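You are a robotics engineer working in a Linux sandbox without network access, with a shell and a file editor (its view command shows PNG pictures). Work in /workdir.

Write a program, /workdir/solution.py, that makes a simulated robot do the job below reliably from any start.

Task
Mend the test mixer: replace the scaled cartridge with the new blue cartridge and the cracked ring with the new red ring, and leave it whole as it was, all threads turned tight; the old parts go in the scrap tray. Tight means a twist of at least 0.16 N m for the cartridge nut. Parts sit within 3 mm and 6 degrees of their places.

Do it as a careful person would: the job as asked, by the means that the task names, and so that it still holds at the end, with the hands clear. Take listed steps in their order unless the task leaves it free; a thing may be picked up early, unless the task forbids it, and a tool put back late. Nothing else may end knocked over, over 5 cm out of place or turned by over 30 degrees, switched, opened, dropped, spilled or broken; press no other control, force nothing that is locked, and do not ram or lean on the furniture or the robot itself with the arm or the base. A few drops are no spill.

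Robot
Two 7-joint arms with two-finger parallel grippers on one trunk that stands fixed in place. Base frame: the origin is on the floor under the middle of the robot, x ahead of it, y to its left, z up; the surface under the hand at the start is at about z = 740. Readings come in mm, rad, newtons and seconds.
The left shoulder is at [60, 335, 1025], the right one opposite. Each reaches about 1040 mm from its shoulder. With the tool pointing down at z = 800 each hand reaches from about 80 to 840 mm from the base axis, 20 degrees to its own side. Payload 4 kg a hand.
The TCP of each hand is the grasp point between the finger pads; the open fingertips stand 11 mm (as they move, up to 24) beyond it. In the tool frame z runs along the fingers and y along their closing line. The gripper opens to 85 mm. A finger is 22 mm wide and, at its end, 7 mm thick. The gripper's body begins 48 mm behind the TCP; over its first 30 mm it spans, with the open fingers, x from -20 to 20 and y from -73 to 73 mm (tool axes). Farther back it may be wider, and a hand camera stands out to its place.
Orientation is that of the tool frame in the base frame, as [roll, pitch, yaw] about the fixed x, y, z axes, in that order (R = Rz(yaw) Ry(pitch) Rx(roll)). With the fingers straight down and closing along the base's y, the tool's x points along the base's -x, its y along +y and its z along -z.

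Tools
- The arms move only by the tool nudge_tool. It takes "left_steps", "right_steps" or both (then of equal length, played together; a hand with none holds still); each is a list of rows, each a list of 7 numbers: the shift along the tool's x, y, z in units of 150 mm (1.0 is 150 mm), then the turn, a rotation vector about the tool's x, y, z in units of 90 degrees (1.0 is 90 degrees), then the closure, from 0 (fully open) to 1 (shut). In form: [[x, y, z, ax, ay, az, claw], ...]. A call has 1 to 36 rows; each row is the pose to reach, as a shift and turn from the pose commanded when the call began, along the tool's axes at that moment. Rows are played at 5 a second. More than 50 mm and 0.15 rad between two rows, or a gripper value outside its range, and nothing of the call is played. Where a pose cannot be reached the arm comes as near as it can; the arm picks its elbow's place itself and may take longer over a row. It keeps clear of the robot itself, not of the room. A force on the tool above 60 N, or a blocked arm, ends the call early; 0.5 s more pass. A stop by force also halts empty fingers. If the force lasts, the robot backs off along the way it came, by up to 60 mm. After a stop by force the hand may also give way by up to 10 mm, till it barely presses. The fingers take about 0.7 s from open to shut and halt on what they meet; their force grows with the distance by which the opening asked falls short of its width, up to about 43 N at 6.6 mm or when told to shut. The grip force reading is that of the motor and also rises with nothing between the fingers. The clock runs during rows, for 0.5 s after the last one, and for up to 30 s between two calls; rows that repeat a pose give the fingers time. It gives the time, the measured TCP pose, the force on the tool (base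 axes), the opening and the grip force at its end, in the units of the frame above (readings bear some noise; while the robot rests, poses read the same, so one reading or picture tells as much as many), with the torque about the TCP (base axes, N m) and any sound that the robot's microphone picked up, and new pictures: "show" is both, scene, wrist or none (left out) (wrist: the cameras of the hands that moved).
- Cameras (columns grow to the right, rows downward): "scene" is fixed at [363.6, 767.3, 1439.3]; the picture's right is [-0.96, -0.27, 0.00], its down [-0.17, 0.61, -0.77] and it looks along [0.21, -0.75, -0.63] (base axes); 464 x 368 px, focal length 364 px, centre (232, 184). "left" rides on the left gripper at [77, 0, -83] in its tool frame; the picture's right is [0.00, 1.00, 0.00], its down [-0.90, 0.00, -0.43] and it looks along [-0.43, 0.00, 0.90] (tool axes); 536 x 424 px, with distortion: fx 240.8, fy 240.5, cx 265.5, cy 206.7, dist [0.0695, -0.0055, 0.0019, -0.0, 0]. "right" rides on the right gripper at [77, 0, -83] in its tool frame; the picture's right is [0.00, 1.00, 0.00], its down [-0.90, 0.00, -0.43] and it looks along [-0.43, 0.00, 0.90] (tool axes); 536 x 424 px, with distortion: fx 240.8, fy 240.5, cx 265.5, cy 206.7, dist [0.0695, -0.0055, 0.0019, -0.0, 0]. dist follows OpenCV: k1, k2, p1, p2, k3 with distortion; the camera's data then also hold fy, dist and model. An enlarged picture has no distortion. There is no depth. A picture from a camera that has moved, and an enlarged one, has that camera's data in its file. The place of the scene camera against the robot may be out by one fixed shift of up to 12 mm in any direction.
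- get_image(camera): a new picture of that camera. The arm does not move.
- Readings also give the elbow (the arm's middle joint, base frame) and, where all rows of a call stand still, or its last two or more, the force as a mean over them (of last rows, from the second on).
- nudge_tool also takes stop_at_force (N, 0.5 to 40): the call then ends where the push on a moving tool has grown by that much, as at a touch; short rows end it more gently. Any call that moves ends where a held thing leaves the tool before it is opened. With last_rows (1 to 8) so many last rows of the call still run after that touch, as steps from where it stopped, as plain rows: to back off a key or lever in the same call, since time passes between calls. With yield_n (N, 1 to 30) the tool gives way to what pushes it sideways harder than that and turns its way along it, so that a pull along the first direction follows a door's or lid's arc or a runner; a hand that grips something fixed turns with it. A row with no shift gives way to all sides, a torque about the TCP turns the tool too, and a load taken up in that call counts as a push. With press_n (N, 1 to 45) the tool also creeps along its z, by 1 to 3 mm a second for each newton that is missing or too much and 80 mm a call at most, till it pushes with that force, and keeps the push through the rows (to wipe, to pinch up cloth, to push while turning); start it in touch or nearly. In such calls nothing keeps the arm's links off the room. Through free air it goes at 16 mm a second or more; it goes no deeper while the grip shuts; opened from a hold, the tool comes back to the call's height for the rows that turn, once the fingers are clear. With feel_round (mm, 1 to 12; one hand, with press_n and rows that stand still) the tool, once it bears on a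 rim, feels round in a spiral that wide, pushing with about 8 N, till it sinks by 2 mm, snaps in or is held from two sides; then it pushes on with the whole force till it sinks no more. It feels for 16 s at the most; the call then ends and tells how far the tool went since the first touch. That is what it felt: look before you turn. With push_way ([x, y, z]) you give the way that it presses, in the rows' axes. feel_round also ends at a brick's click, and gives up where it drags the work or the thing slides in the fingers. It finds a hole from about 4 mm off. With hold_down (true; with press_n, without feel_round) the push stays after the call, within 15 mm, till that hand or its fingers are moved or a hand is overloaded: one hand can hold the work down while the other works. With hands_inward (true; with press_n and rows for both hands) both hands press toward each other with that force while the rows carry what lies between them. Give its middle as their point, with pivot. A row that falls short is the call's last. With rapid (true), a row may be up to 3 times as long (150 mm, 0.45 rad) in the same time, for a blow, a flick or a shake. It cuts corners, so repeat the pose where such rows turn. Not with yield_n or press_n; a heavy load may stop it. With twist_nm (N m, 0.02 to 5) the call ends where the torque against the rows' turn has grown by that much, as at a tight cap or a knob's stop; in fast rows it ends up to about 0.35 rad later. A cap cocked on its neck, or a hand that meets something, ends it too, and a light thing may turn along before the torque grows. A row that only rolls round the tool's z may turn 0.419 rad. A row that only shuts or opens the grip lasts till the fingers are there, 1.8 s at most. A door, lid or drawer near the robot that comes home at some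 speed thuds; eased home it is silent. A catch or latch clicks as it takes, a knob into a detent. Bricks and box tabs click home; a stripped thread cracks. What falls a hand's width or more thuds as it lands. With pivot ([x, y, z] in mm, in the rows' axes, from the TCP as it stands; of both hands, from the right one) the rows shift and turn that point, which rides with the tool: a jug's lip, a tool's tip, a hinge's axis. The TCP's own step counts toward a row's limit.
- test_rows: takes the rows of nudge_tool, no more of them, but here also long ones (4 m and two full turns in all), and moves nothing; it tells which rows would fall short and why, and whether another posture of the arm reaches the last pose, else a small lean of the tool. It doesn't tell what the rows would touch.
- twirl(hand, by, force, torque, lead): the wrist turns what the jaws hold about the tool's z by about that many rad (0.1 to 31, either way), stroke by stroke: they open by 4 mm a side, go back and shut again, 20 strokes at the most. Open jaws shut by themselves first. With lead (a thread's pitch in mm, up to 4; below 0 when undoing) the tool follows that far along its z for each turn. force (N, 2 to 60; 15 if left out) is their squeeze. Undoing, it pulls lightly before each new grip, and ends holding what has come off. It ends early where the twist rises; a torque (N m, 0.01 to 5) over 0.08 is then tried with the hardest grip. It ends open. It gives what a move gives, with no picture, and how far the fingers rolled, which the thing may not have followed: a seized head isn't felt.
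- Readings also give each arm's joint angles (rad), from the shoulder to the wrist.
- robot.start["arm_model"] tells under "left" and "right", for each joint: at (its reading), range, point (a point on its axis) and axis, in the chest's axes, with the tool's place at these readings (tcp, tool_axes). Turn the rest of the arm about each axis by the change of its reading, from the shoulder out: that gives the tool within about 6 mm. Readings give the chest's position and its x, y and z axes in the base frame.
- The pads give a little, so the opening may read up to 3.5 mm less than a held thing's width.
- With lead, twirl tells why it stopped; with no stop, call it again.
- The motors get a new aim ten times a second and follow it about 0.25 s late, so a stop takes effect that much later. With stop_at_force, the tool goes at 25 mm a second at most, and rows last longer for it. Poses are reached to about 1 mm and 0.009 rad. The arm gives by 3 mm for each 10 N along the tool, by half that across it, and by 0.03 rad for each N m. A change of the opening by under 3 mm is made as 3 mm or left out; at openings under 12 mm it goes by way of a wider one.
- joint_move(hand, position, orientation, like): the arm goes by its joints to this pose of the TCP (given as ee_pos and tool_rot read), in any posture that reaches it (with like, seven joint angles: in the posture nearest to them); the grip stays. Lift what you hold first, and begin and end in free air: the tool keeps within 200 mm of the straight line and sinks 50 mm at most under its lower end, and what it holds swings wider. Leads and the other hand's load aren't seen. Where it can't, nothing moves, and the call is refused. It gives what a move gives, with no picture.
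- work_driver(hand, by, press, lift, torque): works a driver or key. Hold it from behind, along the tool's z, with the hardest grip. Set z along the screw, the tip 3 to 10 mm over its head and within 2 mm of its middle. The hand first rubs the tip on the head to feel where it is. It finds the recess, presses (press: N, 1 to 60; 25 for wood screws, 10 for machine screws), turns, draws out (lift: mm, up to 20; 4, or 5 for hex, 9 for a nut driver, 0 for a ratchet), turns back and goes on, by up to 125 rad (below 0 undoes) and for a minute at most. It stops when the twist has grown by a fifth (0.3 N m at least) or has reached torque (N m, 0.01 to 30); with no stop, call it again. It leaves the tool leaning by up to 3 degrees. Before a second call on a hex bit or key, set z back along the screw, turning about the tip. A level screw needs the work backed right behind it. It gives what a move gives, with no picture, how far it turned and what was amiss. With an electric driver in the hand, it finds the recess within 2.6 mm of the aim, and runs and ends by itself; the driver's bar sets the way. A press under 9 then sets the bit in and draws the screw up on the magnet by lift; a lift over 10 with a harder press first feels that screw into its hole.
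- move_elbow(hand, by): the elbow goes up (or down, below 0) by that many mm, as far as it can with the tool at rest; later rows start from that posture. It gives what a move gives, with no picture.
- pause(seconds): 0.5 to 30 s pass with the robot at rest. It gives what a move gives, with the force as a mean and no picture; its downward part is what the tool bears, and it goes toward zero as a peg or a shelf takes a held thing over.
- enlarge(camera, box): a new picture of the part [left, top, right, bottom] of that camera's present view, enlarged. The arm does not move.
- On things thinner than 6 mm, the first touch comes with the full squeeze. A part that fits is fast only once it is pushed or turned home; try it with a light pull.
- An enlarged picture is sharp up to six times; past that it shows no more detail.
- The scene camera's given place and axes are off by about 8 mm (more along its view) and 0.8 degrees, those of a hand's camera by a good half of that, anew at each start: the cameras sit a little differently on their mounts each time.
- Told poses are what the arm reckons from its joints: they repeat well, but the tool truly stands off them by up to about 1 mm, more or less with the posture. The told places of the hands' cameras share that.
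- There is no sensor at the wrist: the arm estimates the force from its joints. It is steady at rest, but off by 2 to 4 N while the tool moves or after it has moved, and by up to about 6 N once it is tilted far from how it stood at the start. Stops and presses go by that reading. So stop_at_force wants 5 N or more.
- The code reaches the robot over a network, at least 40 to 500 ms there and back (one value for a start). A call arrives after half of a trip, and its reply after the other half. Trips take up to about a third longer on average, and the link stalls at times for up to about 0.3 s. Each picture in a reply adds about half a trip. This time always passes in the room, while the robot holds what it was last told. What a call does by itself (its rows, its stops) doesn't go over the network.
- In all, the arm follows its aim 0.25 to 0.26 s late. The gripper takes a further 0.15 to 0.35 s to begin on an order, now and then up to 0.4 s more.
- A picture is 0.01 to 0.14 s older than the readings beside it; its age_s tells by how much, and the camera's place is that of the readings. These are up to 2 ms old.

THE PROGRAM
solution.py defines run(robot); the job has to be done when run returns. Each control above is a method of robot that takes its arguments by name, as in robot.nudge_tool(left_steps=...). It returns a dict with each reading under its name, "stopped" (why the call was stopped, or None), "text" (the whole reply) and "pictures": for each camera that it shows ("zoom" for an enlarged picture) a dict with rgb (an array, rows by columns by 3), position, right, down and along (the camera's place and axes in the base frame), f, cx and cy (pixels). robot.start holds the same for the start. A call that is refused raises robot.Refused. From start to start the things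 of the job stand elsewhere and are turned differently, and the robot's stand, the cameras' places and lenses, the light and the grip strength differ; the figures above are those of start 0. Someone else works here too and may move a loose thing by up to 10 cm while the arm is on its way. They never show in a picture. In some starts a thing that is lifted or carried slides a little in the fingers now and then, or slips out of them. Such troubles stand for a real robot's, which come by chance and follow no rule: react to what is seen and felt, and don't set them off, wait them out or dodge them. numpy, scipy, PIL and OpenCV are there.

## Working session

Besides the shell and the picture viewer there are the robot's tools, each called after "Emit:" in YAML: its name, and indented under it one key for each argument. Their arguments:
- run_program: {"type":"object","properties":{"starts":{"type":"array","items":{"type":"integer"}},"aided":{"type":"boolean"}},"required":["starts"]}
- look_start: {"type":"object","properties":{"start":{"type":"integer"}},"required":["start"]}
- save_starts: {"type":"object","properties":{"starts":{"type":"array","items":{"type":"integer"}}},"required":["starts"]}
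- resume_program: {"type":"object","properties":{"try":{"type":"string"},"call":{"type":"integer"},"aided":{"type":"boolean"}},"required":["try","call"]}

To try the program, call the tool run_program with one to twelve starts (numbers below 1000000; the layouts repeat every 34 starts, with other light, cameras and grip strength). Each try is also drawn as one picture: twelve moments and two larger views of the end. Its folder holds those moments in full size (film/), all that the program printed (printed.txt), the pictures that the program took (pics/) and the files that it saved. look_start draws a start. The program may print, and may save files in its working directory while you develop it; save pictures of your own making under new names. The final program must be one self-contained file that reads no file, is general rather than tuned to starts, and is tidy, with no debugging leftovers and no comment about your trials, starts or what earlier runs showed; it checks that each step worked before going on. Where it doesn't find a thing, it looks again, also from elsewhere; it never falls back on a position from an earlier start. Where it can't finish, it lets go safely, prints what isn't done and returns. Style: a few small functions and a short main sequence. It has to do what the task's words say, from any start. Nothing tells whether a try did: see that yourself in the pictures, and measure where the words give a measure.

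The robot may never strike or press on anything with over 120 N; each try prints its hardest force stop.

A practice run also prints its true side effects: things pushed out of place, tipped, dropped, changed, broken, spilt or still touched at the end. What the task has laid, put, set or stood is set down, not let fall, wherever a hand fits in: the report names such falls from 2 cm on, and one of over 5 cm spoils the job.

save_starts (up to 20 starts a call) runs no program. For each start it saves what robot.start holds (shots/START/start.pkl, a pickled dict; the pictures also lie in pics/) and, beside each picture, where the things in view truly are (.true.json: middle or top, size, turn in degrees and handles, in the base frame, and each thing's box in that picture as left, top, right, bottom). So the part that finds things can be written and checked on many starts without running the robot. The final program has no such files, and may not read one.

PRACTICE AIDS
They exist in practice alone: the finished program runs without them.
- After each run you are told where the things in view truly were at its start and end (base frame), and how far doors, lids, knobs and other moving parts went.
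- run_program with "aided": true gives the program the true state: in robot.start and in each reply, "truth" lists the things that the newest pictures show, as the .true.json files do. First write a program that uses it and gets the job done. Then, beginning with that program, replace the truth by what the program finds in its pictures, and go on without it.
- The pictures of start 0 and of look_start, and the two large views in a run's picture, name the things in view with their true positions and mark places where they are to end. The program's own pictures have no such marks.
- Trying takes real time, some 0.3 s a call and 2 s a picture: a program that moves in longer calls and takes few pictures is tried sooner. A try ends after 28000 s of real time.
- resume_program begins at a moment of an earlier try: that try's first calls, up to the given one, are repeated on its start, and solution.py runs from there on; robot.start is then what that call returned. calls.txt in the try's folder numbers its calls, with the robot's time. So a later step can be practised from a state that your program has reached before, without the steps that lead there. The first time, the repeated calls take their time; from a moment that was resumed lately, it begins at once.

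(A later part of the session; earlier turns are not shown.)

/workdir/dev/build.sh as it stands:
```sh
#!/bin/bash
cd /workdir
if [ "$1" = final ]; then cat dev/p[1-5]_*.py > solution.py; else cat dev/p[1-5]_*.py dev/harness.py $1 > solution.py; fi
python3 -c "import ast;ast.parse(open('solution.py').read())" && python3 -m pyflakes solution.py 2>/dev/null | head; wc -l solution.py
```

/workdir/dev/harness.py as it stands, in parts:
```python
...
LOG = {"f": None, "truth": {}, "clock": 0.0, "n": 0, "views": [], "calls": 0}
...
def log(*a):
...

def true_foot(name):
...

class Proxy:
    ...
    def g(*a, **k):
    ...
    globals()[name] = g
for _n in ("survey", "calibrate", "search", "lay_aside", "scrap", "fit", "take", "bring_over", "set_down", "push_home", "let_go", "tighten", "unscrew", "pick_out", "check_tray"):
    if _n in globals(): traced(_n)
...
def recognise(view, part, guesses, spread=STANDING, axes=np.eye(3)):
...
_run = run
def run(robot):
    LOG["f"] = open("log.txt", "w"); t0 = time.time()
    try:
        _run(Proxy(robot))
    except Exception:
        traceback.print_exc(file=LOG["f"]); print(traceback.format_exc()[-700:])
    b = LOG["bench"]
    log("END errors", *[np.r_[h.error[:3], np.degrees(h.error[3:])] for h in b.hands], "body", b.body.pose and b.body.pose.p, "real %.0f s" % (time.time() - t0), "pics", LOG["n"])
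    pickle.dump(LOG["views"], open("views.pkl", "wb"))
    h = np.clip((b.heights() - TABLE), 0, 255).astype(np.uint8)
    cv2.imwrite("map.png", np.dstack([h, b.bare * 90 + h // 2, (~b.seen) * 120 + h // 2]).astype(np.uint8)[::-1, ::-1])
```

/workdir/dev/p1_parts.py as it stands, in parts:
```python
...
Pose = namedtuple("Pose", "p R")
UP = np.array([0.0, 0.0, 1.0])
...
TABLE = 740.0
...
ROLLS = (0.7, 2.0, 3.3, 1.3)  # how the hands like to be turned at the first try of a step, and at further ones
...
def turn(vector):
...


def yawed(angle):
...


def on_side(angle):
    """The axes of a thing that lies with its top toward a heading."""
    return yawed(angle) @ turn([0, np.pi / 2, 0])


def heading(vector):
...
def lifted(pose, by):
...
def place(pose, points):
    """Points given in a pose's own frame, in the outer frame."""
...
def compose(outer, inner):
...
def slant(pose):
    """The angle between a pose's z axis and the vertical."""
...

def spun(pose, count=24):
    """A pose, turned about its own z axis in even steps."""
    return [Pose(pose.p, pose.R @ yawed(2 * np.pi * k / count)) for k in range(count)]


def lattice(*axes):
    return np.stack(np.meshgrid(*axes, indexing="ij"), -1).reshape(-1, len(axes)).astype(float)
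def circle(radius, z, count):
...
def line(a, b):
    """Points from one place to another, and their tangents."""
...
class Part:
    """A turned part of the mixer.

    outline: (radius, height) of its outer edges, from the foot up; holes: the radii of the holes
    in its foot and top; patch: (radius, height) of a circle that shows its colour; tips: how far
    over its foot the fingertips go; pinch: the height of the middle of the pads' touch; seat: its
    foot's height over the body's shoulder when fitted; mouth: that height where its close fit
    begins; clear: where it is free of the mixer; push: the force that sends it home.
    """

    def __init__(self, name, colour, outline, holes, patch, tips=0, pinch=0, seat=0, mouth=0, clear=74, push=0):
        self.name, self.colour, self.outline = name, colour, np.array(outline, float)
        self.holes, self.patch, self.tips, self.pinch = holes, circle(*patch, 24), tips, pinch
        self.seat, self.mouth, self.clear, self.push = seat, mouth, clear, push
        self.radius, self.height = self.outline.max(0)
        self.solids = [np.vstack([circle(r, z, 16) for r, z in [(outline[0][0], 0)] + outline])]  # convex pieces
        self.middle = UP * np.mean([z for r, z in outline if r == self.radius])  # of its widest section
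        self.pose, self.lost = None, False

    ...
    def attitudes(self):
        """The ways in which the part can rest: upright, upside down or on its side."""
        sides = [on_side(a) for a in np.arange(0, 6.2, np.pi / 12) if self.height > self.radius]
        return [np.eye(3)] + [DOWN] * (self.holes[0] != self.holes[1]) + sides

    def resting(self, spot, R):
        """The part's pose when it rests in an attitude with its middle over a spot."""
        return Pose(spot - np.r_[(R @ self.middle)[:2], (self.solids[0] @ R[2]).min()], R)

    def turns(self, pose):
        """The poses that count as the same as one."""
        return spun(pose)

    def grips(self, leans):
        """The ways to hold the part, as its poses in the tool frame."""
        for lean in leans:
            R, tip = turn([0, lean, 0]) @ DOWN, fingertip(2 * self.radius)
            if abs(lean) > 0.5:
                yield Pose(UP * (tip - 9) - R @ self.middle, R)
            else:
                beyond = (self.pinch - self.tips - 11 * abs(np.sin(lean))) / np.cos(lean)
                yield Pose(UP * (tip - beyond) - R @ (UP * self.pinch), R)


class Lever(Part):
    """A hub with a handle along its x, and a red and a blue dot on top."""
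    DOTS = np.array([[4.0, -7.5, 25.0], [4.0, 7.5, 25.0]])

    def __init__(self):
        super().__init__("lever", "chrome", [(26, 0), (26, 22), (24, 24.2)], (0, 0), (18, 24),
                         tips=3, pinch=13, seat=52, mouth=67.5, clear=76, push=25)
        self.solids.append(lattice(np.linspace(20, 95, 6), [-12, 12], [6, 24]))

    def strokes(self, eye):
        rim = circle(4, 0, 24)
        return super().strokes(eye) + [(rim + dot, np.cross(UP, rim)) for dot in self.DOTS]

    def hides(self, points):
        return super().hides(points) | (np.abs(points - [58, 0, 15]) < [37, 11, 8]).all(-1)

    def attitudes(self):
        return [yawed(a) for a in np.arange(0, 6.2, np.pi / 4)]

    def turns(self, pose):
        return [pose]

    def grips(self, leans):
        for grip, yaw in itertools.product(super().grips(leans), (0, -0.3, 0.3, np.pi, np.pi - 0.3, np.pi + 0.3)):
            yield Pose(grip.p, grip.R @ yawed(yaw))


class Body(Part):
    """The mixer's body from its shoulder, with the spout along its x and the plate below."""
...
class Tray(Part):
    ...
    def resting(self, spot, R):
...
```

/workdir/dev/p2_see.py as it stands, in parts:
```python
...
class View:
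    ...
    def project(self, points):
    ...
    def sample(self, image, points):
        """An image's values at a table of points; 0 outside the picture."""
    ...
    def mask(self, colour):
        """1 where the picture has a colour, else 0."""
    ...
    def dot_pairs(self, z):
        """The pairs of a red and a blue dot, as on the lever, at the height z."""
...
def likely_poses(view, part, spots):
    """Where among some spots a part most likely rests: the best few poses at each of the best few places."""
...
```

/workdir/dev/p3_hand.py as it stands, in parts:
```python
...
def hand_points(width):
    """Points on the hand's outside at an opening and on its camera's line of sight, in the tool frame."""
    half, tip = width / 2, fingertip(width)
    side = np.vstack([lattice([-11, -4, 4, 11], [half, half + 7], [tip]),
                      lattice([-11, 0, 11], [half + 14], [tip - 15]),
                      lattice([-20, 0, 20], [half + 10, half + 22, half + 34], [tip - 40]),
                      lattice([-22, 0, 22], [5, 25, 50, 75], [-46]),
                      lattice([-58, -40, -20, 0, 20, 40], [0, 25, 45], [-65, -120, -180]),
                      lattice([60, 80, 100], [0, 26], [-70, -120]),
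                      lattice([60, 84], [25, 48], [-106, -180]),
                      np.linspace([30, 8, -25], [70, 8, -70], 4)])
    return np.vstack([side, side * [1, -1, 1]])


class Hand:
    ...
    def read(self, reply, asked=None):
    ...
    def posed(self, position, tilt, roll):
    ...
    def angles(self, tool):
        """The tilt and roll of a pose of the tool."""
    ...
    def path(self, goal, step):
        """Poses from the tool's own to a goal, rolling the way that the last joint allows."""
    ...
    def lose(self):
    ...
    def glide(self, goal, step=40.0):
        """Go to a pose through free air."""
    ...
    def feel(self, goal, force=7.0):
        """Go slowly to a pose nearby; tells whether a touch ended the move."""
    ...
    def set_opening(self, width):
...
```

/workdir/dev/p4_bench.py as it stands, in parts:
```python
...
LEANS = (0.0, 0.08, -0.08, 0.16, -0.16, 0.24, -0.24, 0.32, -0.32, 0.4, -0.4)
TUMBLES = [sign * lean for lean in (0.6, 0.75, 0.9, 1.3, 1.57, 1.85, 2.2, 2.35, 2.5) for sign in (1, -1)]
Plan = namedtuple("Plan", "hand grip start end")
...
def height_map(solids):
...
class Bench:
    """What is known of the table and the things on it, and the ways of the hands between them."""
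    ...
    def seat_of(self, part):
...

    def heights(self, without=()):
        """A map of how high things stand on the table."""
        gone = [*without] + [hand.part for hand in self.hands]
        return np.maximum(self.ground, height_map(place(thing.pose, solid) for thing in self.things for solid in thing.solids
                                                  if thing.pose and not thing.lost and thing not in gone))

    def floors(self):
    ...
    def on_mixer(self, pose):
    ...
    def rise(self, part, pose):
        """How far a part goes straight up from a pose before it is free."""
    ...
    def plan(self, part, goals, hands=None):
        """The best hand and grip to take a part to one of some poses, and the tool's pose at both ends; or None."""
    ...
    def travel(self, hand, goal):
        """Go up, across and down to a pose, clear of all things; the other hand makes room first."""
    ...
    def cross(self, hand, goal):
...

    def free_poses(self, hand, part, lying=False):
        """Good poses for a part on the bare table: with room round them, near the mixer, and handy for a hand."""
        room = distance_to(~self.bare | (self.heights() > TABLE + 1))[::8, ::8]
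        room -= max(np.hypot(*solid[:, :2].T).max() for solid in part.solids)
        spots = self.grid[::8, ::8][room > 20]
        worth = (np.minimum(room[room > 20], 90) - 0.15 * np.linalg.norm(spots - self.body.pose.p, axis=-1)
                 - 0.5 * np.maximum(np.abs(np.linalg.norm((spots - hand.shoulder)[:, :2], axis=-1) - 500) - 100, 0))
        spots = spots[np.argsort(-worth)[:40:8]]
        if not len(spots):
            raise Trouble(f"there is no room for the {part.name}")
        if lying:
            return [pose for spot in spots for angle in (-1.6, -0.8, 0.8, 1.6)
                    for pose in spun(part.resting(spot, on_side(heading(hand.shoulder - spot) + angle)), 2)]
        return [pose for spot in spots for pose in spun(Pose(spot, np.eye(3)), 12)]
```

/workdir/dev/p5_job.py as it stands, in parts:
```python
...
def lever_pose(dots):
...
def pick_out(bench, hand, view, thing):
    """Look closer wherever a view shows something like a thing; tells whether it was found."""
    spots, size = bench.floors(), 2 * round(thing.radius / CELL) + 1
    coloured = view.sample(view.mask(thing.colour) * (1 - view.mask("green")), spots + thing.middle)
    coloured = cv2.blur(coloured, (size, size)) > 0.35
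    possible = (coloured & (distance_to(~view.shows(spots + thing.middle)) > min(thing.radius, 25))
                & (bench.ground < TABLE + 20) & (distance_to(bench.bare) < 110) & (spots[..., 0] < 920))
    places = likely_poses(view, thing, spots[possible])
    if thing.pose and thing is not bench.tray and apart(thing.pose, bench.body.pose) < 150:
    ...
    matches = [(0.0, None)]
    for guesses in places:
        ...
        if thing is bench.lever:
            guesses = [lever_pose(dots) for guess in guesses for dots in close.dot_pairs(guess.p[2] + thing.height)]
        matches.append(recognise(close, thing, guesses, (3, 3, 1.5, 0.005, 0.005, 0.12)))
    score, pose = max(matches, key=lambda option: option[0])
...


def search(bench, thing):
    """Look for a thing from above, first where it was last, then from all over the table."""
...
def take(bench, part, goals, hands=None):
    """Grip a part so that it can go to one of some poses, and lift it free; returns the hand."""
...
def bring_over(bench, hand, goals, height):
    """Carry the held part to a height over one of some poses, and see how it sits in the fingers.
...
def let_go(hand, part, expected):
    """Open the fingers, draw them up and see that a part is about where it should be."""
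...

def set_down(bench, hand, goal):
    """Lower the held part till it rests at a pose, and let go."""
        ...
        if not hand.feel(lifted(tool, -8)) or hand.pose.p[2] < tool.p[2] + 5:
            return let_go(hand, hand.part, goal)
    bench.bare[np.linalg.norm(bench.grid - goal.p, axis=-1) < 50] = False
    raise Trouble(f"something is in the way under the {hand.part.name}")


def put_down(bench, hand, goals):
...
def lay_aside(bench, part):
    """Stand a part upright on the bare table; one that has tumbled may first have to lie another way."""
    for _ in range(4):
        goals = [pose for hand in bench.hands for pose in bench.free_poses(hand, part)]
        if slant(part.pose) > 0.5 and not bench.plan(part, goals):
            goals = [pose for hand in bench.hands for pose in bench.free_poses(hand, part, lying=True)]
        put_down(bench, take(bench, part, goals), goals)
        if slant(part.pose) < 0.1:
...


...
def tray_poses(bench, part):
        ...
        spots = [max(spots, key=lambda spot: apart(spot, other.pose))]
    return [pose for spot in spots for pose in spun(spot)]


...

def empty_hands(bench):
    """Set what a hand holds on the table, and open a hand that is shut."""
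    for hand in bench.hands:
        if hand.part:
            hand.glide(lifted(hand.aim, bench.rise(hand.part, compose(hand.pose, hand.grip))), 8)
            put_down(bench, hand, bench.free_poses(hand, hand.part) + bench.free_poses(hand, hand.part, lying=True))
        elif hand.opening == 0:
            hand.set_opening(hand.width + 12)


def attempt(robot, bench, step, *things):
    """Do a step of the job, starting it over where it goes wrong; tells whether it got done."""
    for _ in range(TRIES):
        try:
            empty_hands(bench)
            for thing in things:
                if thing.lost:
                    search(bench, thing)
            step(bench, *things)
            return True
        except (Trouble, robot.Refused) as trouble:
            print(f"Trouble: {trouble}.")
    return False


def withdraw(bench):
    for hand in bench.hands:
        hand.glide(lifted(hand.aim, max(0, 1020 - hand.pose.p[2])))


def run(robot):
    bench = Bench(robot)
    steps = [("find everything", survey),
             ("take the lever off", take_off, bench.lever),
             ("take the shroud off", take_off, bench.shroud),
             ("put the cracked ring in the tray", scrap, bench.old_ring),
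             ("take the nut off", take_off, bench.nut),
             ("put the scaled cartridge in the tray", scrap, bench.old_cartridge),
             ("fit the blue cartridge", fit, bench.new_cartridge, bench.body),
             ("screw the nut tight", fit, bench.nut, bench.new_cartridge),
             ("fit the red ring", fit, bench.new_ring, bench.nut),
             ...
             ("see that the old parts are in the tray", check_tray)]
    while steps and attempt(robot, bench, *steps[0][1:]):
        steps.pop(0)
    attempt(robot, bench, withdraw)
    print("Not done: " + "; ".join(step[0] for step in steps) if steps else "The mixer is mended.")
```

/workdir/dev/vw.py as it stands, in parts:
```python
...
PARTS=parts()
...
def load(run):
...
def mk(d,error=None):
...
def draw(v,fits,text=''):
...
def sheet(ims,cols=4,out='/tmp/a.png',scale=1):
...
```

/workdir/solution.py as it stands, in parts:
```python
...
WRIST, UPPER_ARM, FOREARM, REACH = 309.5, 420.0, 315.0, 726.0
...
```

View /tmp/a.png

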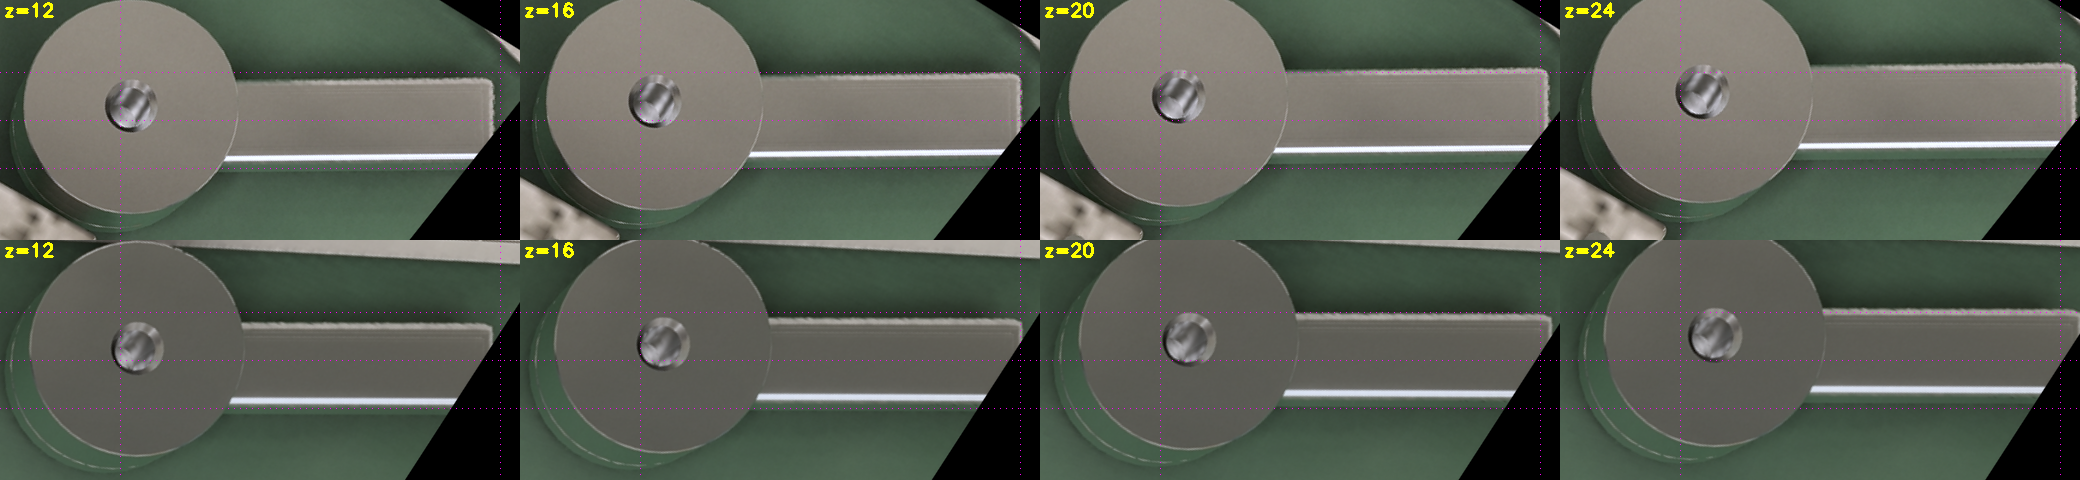

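```bash
cd /workdir && cat > /tmp/ed.py <<'E'
def sub(path, old, new, count=1):
    s=open(path).read()
    assert s.count(old)>=1, (path, old)
    open(path,'w').write(s.replace(old,new,count))
P1,P2,P3,P4,P5=[f'/workdir/dev/{n}.py' for n in ('p1_parts','p2_see','p3_hand','p4_bench','p5_job')]
E
python3 - <<'E'
exec(open('/tmp/ed.py').read())
sub(P1,'''    begins; clear: where it is free of the mixer; push: the force that sends it home.
    """
''','''    begins; clear: where it is free of the mixer; push: the force that sends it home.
    """
    TILTS = (0.0, np.pi / 2, np.pi)  # at which it can be put down
''')
sub(P1,'''def on_side(angle):
    """The axes of a thing that lies with its top toward a heading."""
    return yawed(angle) @ turn([0, np.pi / 2, 0])
''','''def tipped(angle, by):
    """The axes of a thing whose top is tipped toward a heading."""
    return yawed(angle) @ turn([0, by, 0])
''')
sub(P1,'sides = [on_side(a) for a','sides = [tipped(a, np.pi / 2) for a')
sub(P1,'(self.solids[0] @ R[2]).min()','(np.vstack(self.solids) @ R[2]).min()')
sub(P1,'''    def turns(self, pose):
        """The poses that count as the same as one."""
        return spun(pose)
''','''    def turns(self, pose, count=24):
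        """Some poses that count as the same as one."""
        return [Pose(pose.p, pose.R @ yawed(2 * np.pi * k / count)) for k in range(count)]
''')
sub(P1,'''def spun(pose, count=24):
    """A pose, turned about its own z axis in even steps."""
    return [Pose(pose.p, pose.R @ yawed(2 * np.pi * k / count)) for k in range(count)]


''','')
sub(P1,'UP * (tip - 9) - R @ self.middle','UP * (tip - 7) - R @ self.middle')
s=open(P1).read(); i=s.index('class Lever'); j=s.index('    def grips',i)
open(P1,'w').write(s[:i]+'''class Lever(Part):
    """A hub with a handle along its x, a red and a blue dot on top, and a socket underneath."""
    DOTS = np.array([[4.0, -7.5, 25.0], [4.0, 7.5, 25.0]])
    TIP = np.array([95.0, 0.0, 16.0])
    TILTS = (0.0, 1.05, np.pi)

    def __init__(self):
        super().__init__("lever", "chrome", [(26, 0), (26, 22), (24, 24.2)], (0, 0), (18, 24),
                         tips=3, pinch=13, seat=52, mouth=67.5, clear=76, push=25)
        self.solids.append(lattice(np.linspace(20, 95, 6), [-11, 11], [16, 24]))

    def strokes(self, eye):
        if eye[2] > 0:
            rim = circle(4, 0, 24)
            return super().strokes(eye) + [(rim + dot, np.cross(UP, rim)) for dot in self.DOTS]
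        rim, handle = circle(6.2, 0, 30), [line(*lattice([26, 93], [y], [16.5])) for y in (-10.7, 10.7)]
        return super().strokes(eye) + handle + [(rim, np.cross(UP, rim))]

    def hides(self, points):
        return super().hides(points) | (np.abs(points - [58, 0, 20]) < [37, 10.5, 3.5]).all(-1)

    def attitudes(self):
        return [np.eye(3)] + [tipped(a, np.pi) for a in np.arange(0, 6.2, 0.1)]

    def turns(self, pose, count=1):
        return [pose]

'''+s[j:])
sub(P3,'''                      lattice([60, 84], [25, 48], [-106, -180]),
''','''                      lattice([60, 84], [25, 48], [-106, -180]),
                      lattice([-55, 0, 55], [0, 55], [-240, -WRIST]),
''')
sub(P4,'(0.6, 0.75, 0.9, 1.3, 1.57, 1.85, 2.2, 2.35, 2.5)','(0.6, 0.75, 0.9, 1.3, 1.57, 1.85, 2.15, 2.35, 2.5, 2.8, 3.1)')
sub(P4,'def free_poses(self, hand, part, lying=False):','def free_poses(self, hand, part, tilt):')
sub(P4,'''        if lying:
            return [pose for spot in spots for angle in (-1.6, -0.8, 0.8, 1.6)
                    for pose in spun(part.resting(spot, on_side(heading(hand.shoulder - spot) + angle)), 2)]
        return [pose for spot in spots for pose in spun(Pose(spot, np.eye(3)), 12)]''','''        angles, spins = ((-1.6, -0.8, 0.8, 1.6), 2) if tilt else (np.arange(12) * np.pi / 6, 1)
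        return [pose for spot in spots for angle in angles
                for pose in part.turns(part.resting(spot, tipped(heading(hand.shoulder - spot) + angle, tilt)), spins)]''')
sub(P5,'''            guesses = [lever_pose(dots) for guess in guesses for dots in close.dot_pairs(guess.p[2] + thing.height)]
''','''            top = place(guesses[0], thing.middle)[2] + thing.height / 2
            guesses = [lever_pose(dots) for dots in close.dot_pairs(top)] or [guess for guess in guesses if slant(guess) > 1]
''')
sub(P5,'''def set_down(bench, hand, goal):''','''def swing_down(hand, pose):
    """Lower the lever, which stands on its handle's tip, letting its hub turn between the pads; returns its pose."""
    tip, pinch = place(pose, Lever.TIP), place(hand.grip, hand.part.middle)
    start, tilt = hand.aim.R, hand.angles(hand.aim)[0]
    for share in np.linspace(0.17, 0.85, 5):
        swing, R = turn(-share * slant(pose) * pose.R[:, 1]), turn(-share * tilt) @ start
        hub = tip + swing @ (place(pose, hand.part.middle) - tip)
        hand.glide(Pose(hub - R @ pinch, R), 10)
    return hand.part.resting(np.r_[hub[:2], TABLE], yawed(heading(pose.R[:, 0])))


def set_down(bench, hand, goal):''')
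sub(P5,'''            return let_go(hand, hand.part, goal)
''','''            on_tip = hand.part is bench.lever and 0.5 < slant(goal) < 2
            return let_go(hand, hand.part, swing_down(hand, goal) if on_tip else goal)
''')
sub(P5,'''one that has tumbled may first have to lie another way."""
    for _ in range(4):
        goals = [pose for hand in bench.hands for pose in bench.free_poses(hand, part)]
        if slant(part.pose) > 0.5 and not bench.plan(part, goals):
            goals = [pose for hand in bench.hands for pose in bench.free_poses(hand, part, lying=True)]
''','''one that has tumbled may first have to rest another way."""
    for _ in range(4):
        for tilt in part.TILTS:
            goals = [pose for hand in bench.hands for pose in bench.free_poses(hand, part, tilt)]
            if slant(part.pose) < 0.5 or bench.plan(part, goals):
                break
''')
sub(P5,'for pose in spun(spot)]','for pose in part.turns(spot)]')
s=open(P5).read(); i=s.index('def empty_hands'); j=s.index('def run(robot)')
open(P5,'w').write(s[:i]+'''def empty_hands(bench):
    """Let go of a part that sits in its fit, set any other on the table, and open a hand that is shut."""
    for hand in bench.hands:
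        part = hand.part
        pose = part and compose(hand.pose, hand.grip)
        if part and bench.on_mixer(pose) and pose.p[2] < bench.body.pose.p[2] + part.mouth:
            let_go(hand, part, pose)
        elif part:
            hand.glide(lifted(hand.aim, bench.rise(part, pose)), 8)
            put_down(bench, hand, [goal for tilt in part.TILTS for goal in bench.free_poses(hand, part, tilt)])
        elif hand.opening == 0:
            hand.set_opening(hand.width + 12)


def start_step(bench, step, *things):
    """Begin a step with empty hands, and with its things found."""
    empty_hands(bench)
    for thing in things:
        if thing.lost:
            search(bench, thing)
    step(bench, *things)


def withdraw(bench, hand):
    """Leave a hand open and clear; what it still holds is first lowered till it rests."""
    if hand.part:
        hand.feel(lifted(hand.aim, TABLE - hand.aim.p[2]))
        hand.part = None
    hand.set_opening(max(hand.width + 14, hand.opening))
    hand.glide(lifted(hand.aim, max(0, 1020 - hand.pose.p[2])))


def attempt(robot, bench, action, *arguments):
    """Do something, starting over with the hands turned otherwise where it goes wrong; tells whether it got done."""
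    for roll in ROLLS:
        for hand in bench.hands:
            hand.favoured_roll = roll
        try:
            action(bench, *arguments)
            return True
        except (Trouble, robot.Refused) as trouble:
            print(f"Trouble: {trouble}.")
    return False


'''+s[j:])
sub(P5,'''    while steps and attempt(robot, bench, *steps[0][1:]):
        steps.pop(0)
    attempt(robot, bench, withdraw)
''','''    while steps and attempt(robot, bench, start_step, *steps[0][1:]):
        steps.pop(0)
    attempt(robot, bench, empty_hands)
    for hand in bench.hands:
        attempt(robot, bench, withdraw, hand)
''')
E
sed -i 's/"unscrew", "pick_out"/"unscrew", "swing_down", "press_on_top", "pick_out"/' dev/harness.py
cat > /tmp/t.py <<'E'
import sys; sys.path.insert(0,'dev')
from vw import *
lev=PARTS['lever']; ims=[]
for run,n,m in (('017_start9',29,30),('017_start10',41,42),('017_start5',34,None),('017_start6',34,None),('018_start14',26,27),('018_start8',83,84)):
    v=mk(load(run)[n-1])
    grid=lattice(np.arange(300,900,2.5),np.arange(-500,400,2.5),[TABLE]).reshape(240,360,3)
    if run=='017_start6': grid[...,2]=760
    col=cv2.blur(v.sample(v.mask('chrome')*(1-v.mask('green')),grid+lev.middle),(21,21))>0.35
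    t=load(run)[-1]['truth']['mixer lever']['centre'] if run[2]=='7' else load(run)[m-1]['truth']['mixer lever']['centre']
    col&=np.linalg.norm(grid[...,:2]-t[:2],axis=-1)<150
    t0=time.time(); pl=likely_poses(v,lev,grid[col]); print(run,t,'%.1fs'%(time.time()-t0),[[ (np.round(p.p).tolist(),round(np.degrees(heading(p.R[:,0]))),round(slant(p))) for p in g][:2] for g in pl][:2])
    ims.append(draw(v,[('lever',g[0],(255,0,255)) for g in pl],run))
    if m:
        c=mk(load(run)[m-1]); gs=pl[0]
        top=place(gs[0],lev.middle)[2]+12
        gs=[lever_pose(d) for d in c.dot_pairs(top)] or [g for g in gs if slant(g)>1]
        s,p=recognise(c,lev,gs,(3,3,1.5,.005,.005,.12)); print('   ',s,p.p,np.degrees(heading(p.R[:,0])),slant(p))
        ims.append(draw(c,[('lever',p,(255,0,255))],'%.2f'%s))
sheet(ims,4)
E
python3 /tmp/t.py
```

```text
017_start9 [752.0, -146.0, 752.0] 4.4s [[([735.0, -115.0, 764.0], -60, 3), ([735.0, -115.0, 764.0], -54, 3)]]
    0.7559474397331762 [ 736.31 -115.3   764.72] -59.91462903893897 3.136365399267625
017_start10 [709.0, -234.0, 752.0] 4.6s [[([692.0, -202.0, 764.0], -65, 3), ([695.0, -202.0, 764.0], -71, 3)], [([700.0, -210.0, 764.0], -71, 3), ([700.0, -210.0, 764.0], -54, 3)]]
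    0.7203816884983392 [ 695.15 -203.11  764.87] -68.88868471494672 3.1349203789868687
017_start5 [544.0, 36.0, 752.0] 3.1s [[([510.0, 22.0, 764.0], 21, 3), ([510.0, 20.0, 764.0], 26, 3)], [([512.0, 20.0, 764.0], 26, 3), ([512.0, 22.0, 764.0], 21, 3)]]
017_start6 [673.0, -130.0, 772.0] 5.4s [[([690.0, -100.0, 784.0], -117, 3), ([690.0, -100.0, 784.0], 84, 3)], [([652.0, -38.0, 760.0], 0, 0), ([658.0, -35.0, 784.0], -48, 3)]]
018_start14 [528.0, -395.0, 752.0] 0.8s [[([552.0, -370.0, 764.0], -140, 3), ([552.0, -368.0, 764.0], -134, 3)]]
    0.7103522933687411 [ 554.86 -373.02  738.74] -134.63318098188427 0.0028430418774338605
018_start8 [418.0, -322.0, 752.0] 0.7s [[([448.0, -345.0, 764.0], 147, 3), ([448.0, -335.0, 764.0], 152, 3)], [([450.0, -345.0, 764.0], 147, 3), ([455.0, -340.0, 764.0], 152, 3)]]
    0.7206718773379316 [ 444.64 -342.55  737.73] 145.212655600019 0.0018978968290070501
```

View /tmp/a.png

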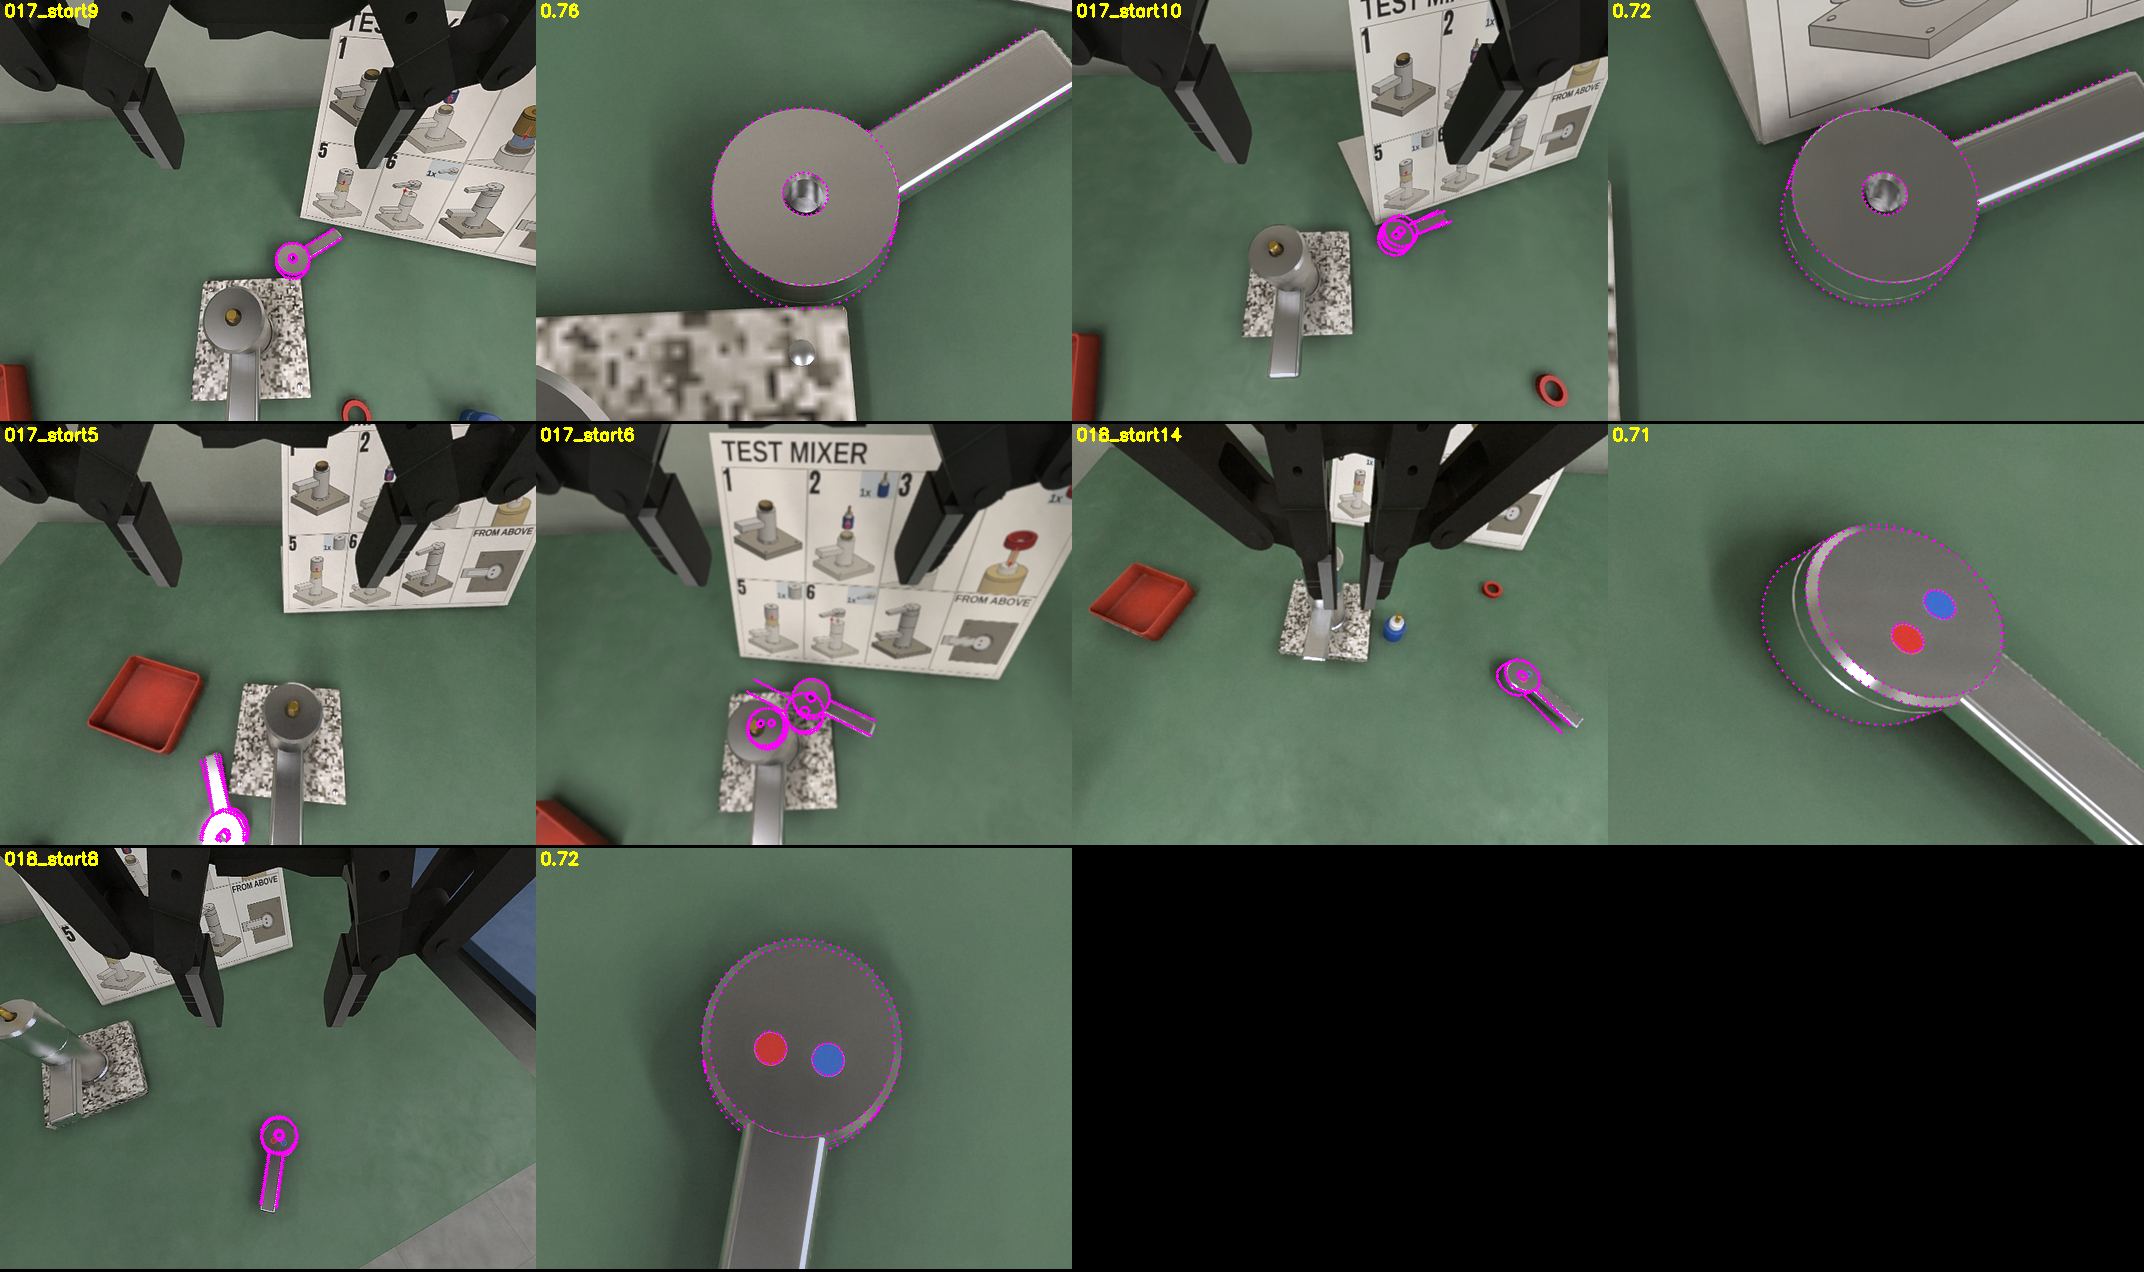

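```bash
cd /workdir && python3 - <<'E'
exec(open('/tmp/ed.py').read())
sub(P5,'''    coloured = view.sample(view.mask(thing.colour) * (1 - view.mask("green")), spots + thing.middle)
    coloured = cv2.blur(coloured, (size, size)) > 0.35
''','''    mask = view.mask(thing.colour) * (1 - view.mask("green"))
    for other in bench.placed(without=[thing]):
        cv2.fillConvexPoly(mask, cv2.convexHull(view.project(place(other.pose, other.solids[0])).astype(np.int32)), 0)
    coloured = cv2.blur(view.sample(mask, spots + thing.middle), (size, size)) > 0.35
''')
sub(P4,'''    def heights(self, without=()):
        """A map of how high things stand on the table."""
        gone = [*without] + [hand.part for hand in self.hands]
        return np.maximum(self.ground, height_map(place(thing.pose, solid) for thing in self.things for solid in thing.solids
                                                  if thing.pose and not thing.lost and thing not in gone))
''','''    def placed(self, without=()):
        """The things that rest at known places."""
        gone = [*without] + [hand.part for hand in self.hands]
        return [thing for thing in self.things if thing.pose and not thing.lost and thing not in gone]

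    def heights(self, without=()):
        """A map of how high things stand on the table."""
        solids = [place(thing.pose, solid) for thing in self.placed(without) for solid in thing.solids]
        return np.maximum(self.ground, height_map(solids))
''')
E
cat > dev/x3.py <<'E'


def toss(bench, part, rng, where, tilt):
    goals = [pose for hand in bench.hands for pose in bench.free_poses(hand, part, 0)]
    hand = take(bench, part, goals)
    b = bench.body.pose.p
    if where == "mixer":
        if not bench.on_mixer(part.pose):
            bring_over(bench, hand, part.turns(bench.seat_of(part)), part.clear - part.seat)
        hand.glide(lifted(hand.aim, rng.uniform(-10, 25) if part is not bench.new_cartridge else 20))
        hand.glide(Pose(hand.aim.p + np.r_[rng.normal(0, 2, 2), 0], hand.aim.R))
    else:
        if where == "plate":
            a = rng.uniform(0.8, 2.2) * -hand.sign; xy = b[:2] + rng.uniform(52, 85) * np.array([np.cos(a), np.sin(a)])
        elif where == "tray":
            xy = bench.tray.pose.p[:2] + rng.uniform(-50, 50, 2)
        else:
            xy = bench.free_poses(hand, part, 0)[0].p[:2] + rng.uniform(-40, 40, 2)
        a = rng.uniform(0, 6.28)
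        bench.travel(hand, hand.posed([*xy, 975 if where == "plate" else 900], tilt * np.array([np.cos(a), np.sin(a), 0]), 0.8))
    hand.set_opening(85)
    log("TOSSED", part.name, where, tilt)
    try: hand.lose()
    except Trouble: pass
    hand.robot.pause(seconds=1)

def _run(robot):
    bench = Bench(robot)
    seed = int(abs(robot.start["left_ee_pos"][0]) * 10); rng = np.random.default_rng(seed)
    attempt(robot, bench, survey)
    def trial(part, where, tilt):
        try:
            toss(bench, part, rng, where, tilt)
        except Trouble:
            pass
        t0 = LOG["clock"]
        ok = attempt(robot, bench, start_step, take_off, part)
        t = true_foot(part.name)
        print(part.name, where, tilt, "OK" if ok else "FAILED", "%.0fs" % (LOG["clock"] - t0), t, "err %.1f" % np.linalg.norm(t[:3] - part.pose.p))
        return ok
    if not trial(bench.lever, "mixer" if seed % 2 else "plate", 0): return
    trial(bench.new_cartridge, "table", 0.8)
    trial(bench.shroud, "table" if seed % 4 < 2 else "plate", 0.8 if seed % 4 < 2 else 0)
E
dev/build.sh dev/x3.py
```

```text
1319 solution.py
```

Emit:
run_program:
  starts: [4,5,6,9,10,11,17,18]
  aided: true

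```text
start 4: the program ran to its end; ended at 287 s after 156 calls; force stops 0; side effects: hk shroud is still touched; picture: runs/019_start4/film.png
truly, at the start (base frame, mm): blue cartridge middle [634.0, -394.0, 774.0], turned 104.0 degrees; red ring middle [788.0, -25.0, 745.0], turned -179.0 degrees; tap shroud middle [630.0, -50.0, 878.0], turned -90.0 degrees; mixer lever middle [596.0, -50.0, 916.0], turned -90.0 degrees; scrap tray top [755.0, 266.0, 744.0], turned -84.0 degrees
truly, at the end (base frame, mm): blue cartridge middle [625.0, -228.0, 774.0], turned 72.0 degrees; red ring middle [788.0, -25.0, 745.0], turned -179.0 degrees; cartridge nut middle [630.0, -50.0, 872.0], turned -90.0 degrees; tap shroud middle [402.0, -149.0, 806.0], turned -110.0 degrees; mixer lever middle [474.0, 18.0, 752.0], turned -69.0 degrees; scaled cartridge middle [630.0, -50.0, 886.0], turned -90.0 degrees; cracked ring middle [630.0, -50.0, 895.0], turned -90.0 degrees; scrap tray top [755.0, 266.0, 744.0], turned -84.0 degrees
lever mixer 0 OK 13s [506.21  30.36 740.     0.   -69.  ] err 1.3
blue cartridge table 0.8 OK 3s [ 625. -228.  740.    0.   72.] err 2.0
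Trouble: the shroud can't be brought to its place in this grip.
Trouble: the shroud can't be brought to its place in this grip.
Trouble: the shroud slipped out of the fingers.
Trouble: the shroud can't be brought to its place in this grip.
shroud table 0.8 FAILED 124s [ 402. -149.  780.  180. -110.] err 11.6

start 5: the program ran to its end; ended at 270 s after 156 calls; force stops 0; side effects: none; picture: runs/019_start5/film.png
truly, at the start (base frame, mm): blue cartridge middle [559.0, -201.0, 774.0], turned -123.0 degrees; red ring middle [394.0, -193.0, 745.0], turned 113.0 degrees; tap shroud middle [630.0, -50.0, 878.0], turned -90.0 degrees; mixer lever middle [595.0, -50.0, 916.0], turned -90.0 degrees; scrap tray top [665.0, 167.0, 744.0], turned -103.0 degrees
truly, at the end (base frame, mm): blue cartridge middle [559.0, -201.0, 774.0], turned -123.0 degrees; red ring middle [394.0, -193.0, 745.0], turned 113.0 degrees; tap shroud middle [630.0, -50.0, 878.0], turned -90.0 degrees; mixer lever middle [586.0, -51.0, 890.0], turned -86.0 degrees; scaled cartridge middle [630.0, -50.0, 886.0], turned -90.0 degrees; scrap tray top [665.0, 167.0, 744.0], turned -103.0 degrees
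Trouble: the lever is not to be seen.
Trouble: no hand can take the lever where it has to go.
Trouble: no hand can take the lever where it has to go.
Trouble: no hand can take the lever where it has to go.
lever mixer 0 FAILED 178s [620.42 -48.59 828.    74.   -86.  ] err 433.5

start 6: the program ran to its end; ended at 111 s after 58 calls; force stops 0; side effects: none; picture: runs/019_start6/film.png
truly, at the start (base frame, mm): blue cartridge middle [637.0, -263.0, 774.0], turned 27.0 degrees; red ring middle [456.0, -241.0, 745.0], turned 30.0 degrees; tap shroud middle [630.0, -50.0, 878.0], turned -90.0 degrees; mixer lever middle [596.0, -50.0, 916.0], turned -90.0 degrees; scrap tray top [495.0, 234.0, 744.0], turned -117.0 degrees; scrap tray middle [495.0, 234.0, 757.0], turned -117.0 degrees
truly, at the end (base frame, mm): blue cartridge middle [617.0, -298.0, 774.0], turned 22.0 degrees; red ring middle [456.0, -241.0, 745.0], turned 30.0 degrees; tap shroud middle [630.0, -50.0, 878.0], turned -90.0 degrees; mixer lever middle [684.0, -272.0, 752.0], turned -129.0 degrees; scaled cartridge middle [630.0, -50.0, 886.0], turned -90.0 degrees; scrap tray top [495.0, 234.0, 744.0], turned -117.0 degrees; leaflet middle [850.0, -204.0, 873.0], turned -97.0 degrees; scrap tray middle [495.0, 234.0, 757.0], turned -117.0 degrees
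Trouble: no hand can take the lever where it has to go.
Trouble: no hand can take the lever where it has to go.
Trouble: no hand can take the lever where it has to go.
Trouble: no hand can take the lever where it has to go.
lever plate 0 FAILED 2s [ 710.81 -293.71  740.    180.   -129.  ] err 71.8

start 9: the program ran to its end; ended at 183 s after 104 calls; force stops 0; side effects: none; picture: runs/019_start9/film.png
truly, at the start (base frame, mm): blue cartridge middle [524.0, -323.0, 774.0], turned 109.0 degrees; red ring middle [534.0, -179.0, 745.0], turned 158.0 degrees; tap shroud middle [630.0, -50.0, 878.0], turned -90.0 degrees; mixer lever middle [596.0, -50.0, 916.0], turned -90.0 degrees; scrap tray top [520.0, 296.0, 744.0], turned -58.0 degrees
truly, at the end (base frame, mm): blue cartridge middle [362.0, 81.0, 774.0], turned -3.0 degrees; red ring middle [534.0, -179.0, 745.0], turned 158.0 degrees; cartridge nut middle [630.0, -50.0, 872.0], turned -90.0 degrees; tap shroud middle [609.0, -246.0, 766.0], turned 94.0 degrees; mixer lever middle [742.0, -220.0, 752.0], turned -59.0 degrees; scaled cartridge middle [630.0, -50.0, 886.0], turned -90.0 degrees; cracked ring middle [630.0, -50.0, 895.0], turned -90.0 degrees; scrap tray top [520.0, 296.0, 744.0], turned -58.0 degrees; scrap tray middle [520.0, 296.0, 757.0], turned -58.0 degrees; leaflet middle [851.0, -363.0, 873.0], turned -106.0 degrees
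lever plate 0 OK 2s [ 771.57 -202.23  740.      0.    -59.  ] err 2.5
blue cartridge table 0.8 OK 39s [362.  81. 740.   0.  -3.] err 1.5
Trouble: no hand can take the shroud where it has to go.
Trouble: no hand can take the shroud where it has to go.
Trouble: no hand can take the shroud where it has to go.
Trouble: no hand can take the shroud where it has to go.
shroud plate 0 FAILED 2s [ 609. -246.  740.  180.   94.] err 172.2

start 10: the program ran to its end; ended at 102 s after 58 calls; force stops 0; side effects: none; picture: runs/019_start10/film.png
truly, at the start (base frame, mm): blue cartridge middle [625.0, -237.0, 774.0], turned -91.0 degrees; red ring middle [484.0, -379.0, 745.0], turned -154.0 degrees; tap shroud middle [630.0, -50.0, 878.0], turned -90.0 degrees; mixer lever middle [595.0, -50.0, 916.0], turned -90.0 degrees; scrap tray top [491.0, 276.0, 744.0], turned -73.0 degrees; scrap tray middle [491.0, 276.0, 757.0], turned -73.0 degrees
truly, at the end (base frame, mm): blue cartridge middle [625.0, -237.0, 774.0], turned -91.0 degrees; red ring middle [484.0, -379.0, 745.0], turned -154.0 degrees; tap shroud middle [630.0, -50.0, 878.0], turned -90.0 degrees; mixer lever middle [674.0, -192.0, 752.0], turned -126.0 degrees; scaled cartridge middle [630.0, -50.0, 886.0], turned -90.0 degrees; scrap tray top [491.0, 276.0, 744.0], turned -73.0 degrees; scrap tray middle [491.0, 276.0, 757.0], turned -73.0 degrees; leaflet middle [877.0, -341.0, 873.0], turned -72.0 degrees
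Trouble: no hand can take the lever where it has to go.
Trouble: no hand can take the lever where it has to go.
Trouble: no hand can take the lever where it has to go.
Trouble: no hand can take the lever where it has to go.
lever plate 0 FAILED 2s [ 701.91 -212.28  740.    180.   -126.  ] err 73.3

start 11: the program ran to its end; ended at 348 s after 181 calls; force stops 0; side effects: none; picture: runs/019_start11/film.png
truly, at the start (base frame, mm): blue cartridge middle [513.0, -140.0, 774.0], turned -122.0 degrees; red ring middle [677.0, -240.0, 745.0], turned -113.0 degrees; tap shroud middle [680.0, -100.0, 878.0], turned -90.0 degrees; mixer lever middle [646.0, -100.0, 916.0], turned -90.0 degrees; scrap tray top [604.0, 289.0, 744.0], turned -108.0 degrees
truly, at the end (base frame, mm): blue cartridge middle [380.0, -120.0, 774.0], turned -175.0 degrees; red ring middle [659.0, -247.0, 745.0], turned -129.0 degrees; cartridge nut middle [680.0, -100.0, 872.0], turned -90.0 degrees; tap shroud middle [560.0, -481.0, 766.0], turned -29.0 degrees; mixer lever middle [413.0, 20.0, 752.0], turned 36.0 degrees; scaled cartridge middle [680.0, -100.0, 886.0], turned -90.0 degrees; cracked ring middle [680.0, -100.0, 895.0], turned -90.0 degrees; scrap tray top [604.0, 289.0, 744.0], turned -108.0 degrees
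lever plate 0 OK 57s [392.72  47.91 740.     0.    36.  ] err 0.9
blue cartridge table 0.8 OK 38s [ 380. -120.  740.    0. -175.] err 0.6
shroud plate 0 OK 119s [ 560. -481.  740.    0.  -29.] err 1.1

start 17: the program ran to its end; ended at 352 s after 152 calls; force stops 0; side effects: none; picture: runs/019_start17/film.png
truly, at the start (base frame, mm): blue cartridge middle [447.0, -64.0, 774.0], turned 104.0 degrees; red ring middle [556.0, -346.0, 745.0], turned -172.0 degrees; tap shroud middle [630.0, 0.0, 878.0], turned -90.0 degrees; mixer lever middle [595.0, 0.0, 916.0], turned -90.0 degrees; scrap tray top [520.0, 271.0, 744.0], turned -90.0 degrees
truly, at the end (base frame, mm): blue cartridge middle [442.0, 119.0, 774.0], turned -48.0 degrees; red ring middle [556.0, -346.0, 745.0], turned -172.0 degrees; cartridge nut middle [630.0, 0.0, 872.0], turned -90.0 degrees; tap shroud middle [379.0, 24.0, 766.0], turned -72.0 degrees; mixer lever middle [430.0, -224.0, 752.0], turned 79.0 degrees; scaled cartridge middle [630.0, 1.0, 886.0], turned -90.0 degrees; cracked ring middle [630.0, 0.0, 895.0], turned -90.0 degrees; scrap tray top [520.0, 271.0, 744.0], turned -90.0 degrees; scrap tray middle [520.0, 271.0, 757.0], turned -90.0 degrees
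lever plate 0 OK 66s [ 396.13 -217.42  740.      0.     79.  ] err 4.6
blue cartridge table 0.8 OK 52s [442. 119. 740.   0. -48.] err 1.1
shroud table 0.8 OK 62s [379.  24. 740.   0. -72.] err 5.9

start 18: the program ran to its end; ended at 523 s after 305 calls; force stops 0; side effects: none; picture: runs/019_start18/film.png
truly, at the start (base frame, mm): blue cartridge middle [568.0, -150.0, 774.0], turned -135.0 degrees; red ring middle [446.0, -174.0, 745.0], turned -30.0 degrees; tap shroud middle [680.0, -100.0, 878.0], turned -90.0 degrees; mixer lever middle [646.0, -100.0, 916.0], turned -90.0 degrees; scrap tray top [579.0, 192.0, 744.0], turned -111.0 degrees; scrap tray middle [579.0, 192.0, 757.0], turned -111.0 degrees
truly, at the end (base frame, mm): blue cartridge middle [568.0, -150.0, 774.0], turned -135.0 degrees; red ring middle [446.0, -174.0, 745.0], turned -30.0 degrees; tap shroud middle [680.0, -100.0, 878.0], turned -90.0 degrees; mixer lever middle [637.0, -93.0, 890.0], turned -106.0 degrees; scaled cartridge middle [680.0, -100.0, 886.0], turned -90.0 degrees; scrap tray top [579.0, 192.0, 744.0], turned -111.0 degrees; scrap tray middle [579.0, 192.0, 757.0], turned -111.0 degrees
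Trouble: the lever is not to be seen.
Trouble: the lever is not to be seen.
Trouble: the lever is not to be seen.
Trouble: the lever is not to be seen.
lever mixer 0 FAILED 419s [ 670.16 -102.51  827.     77.   -106.  ] err 101.8
```

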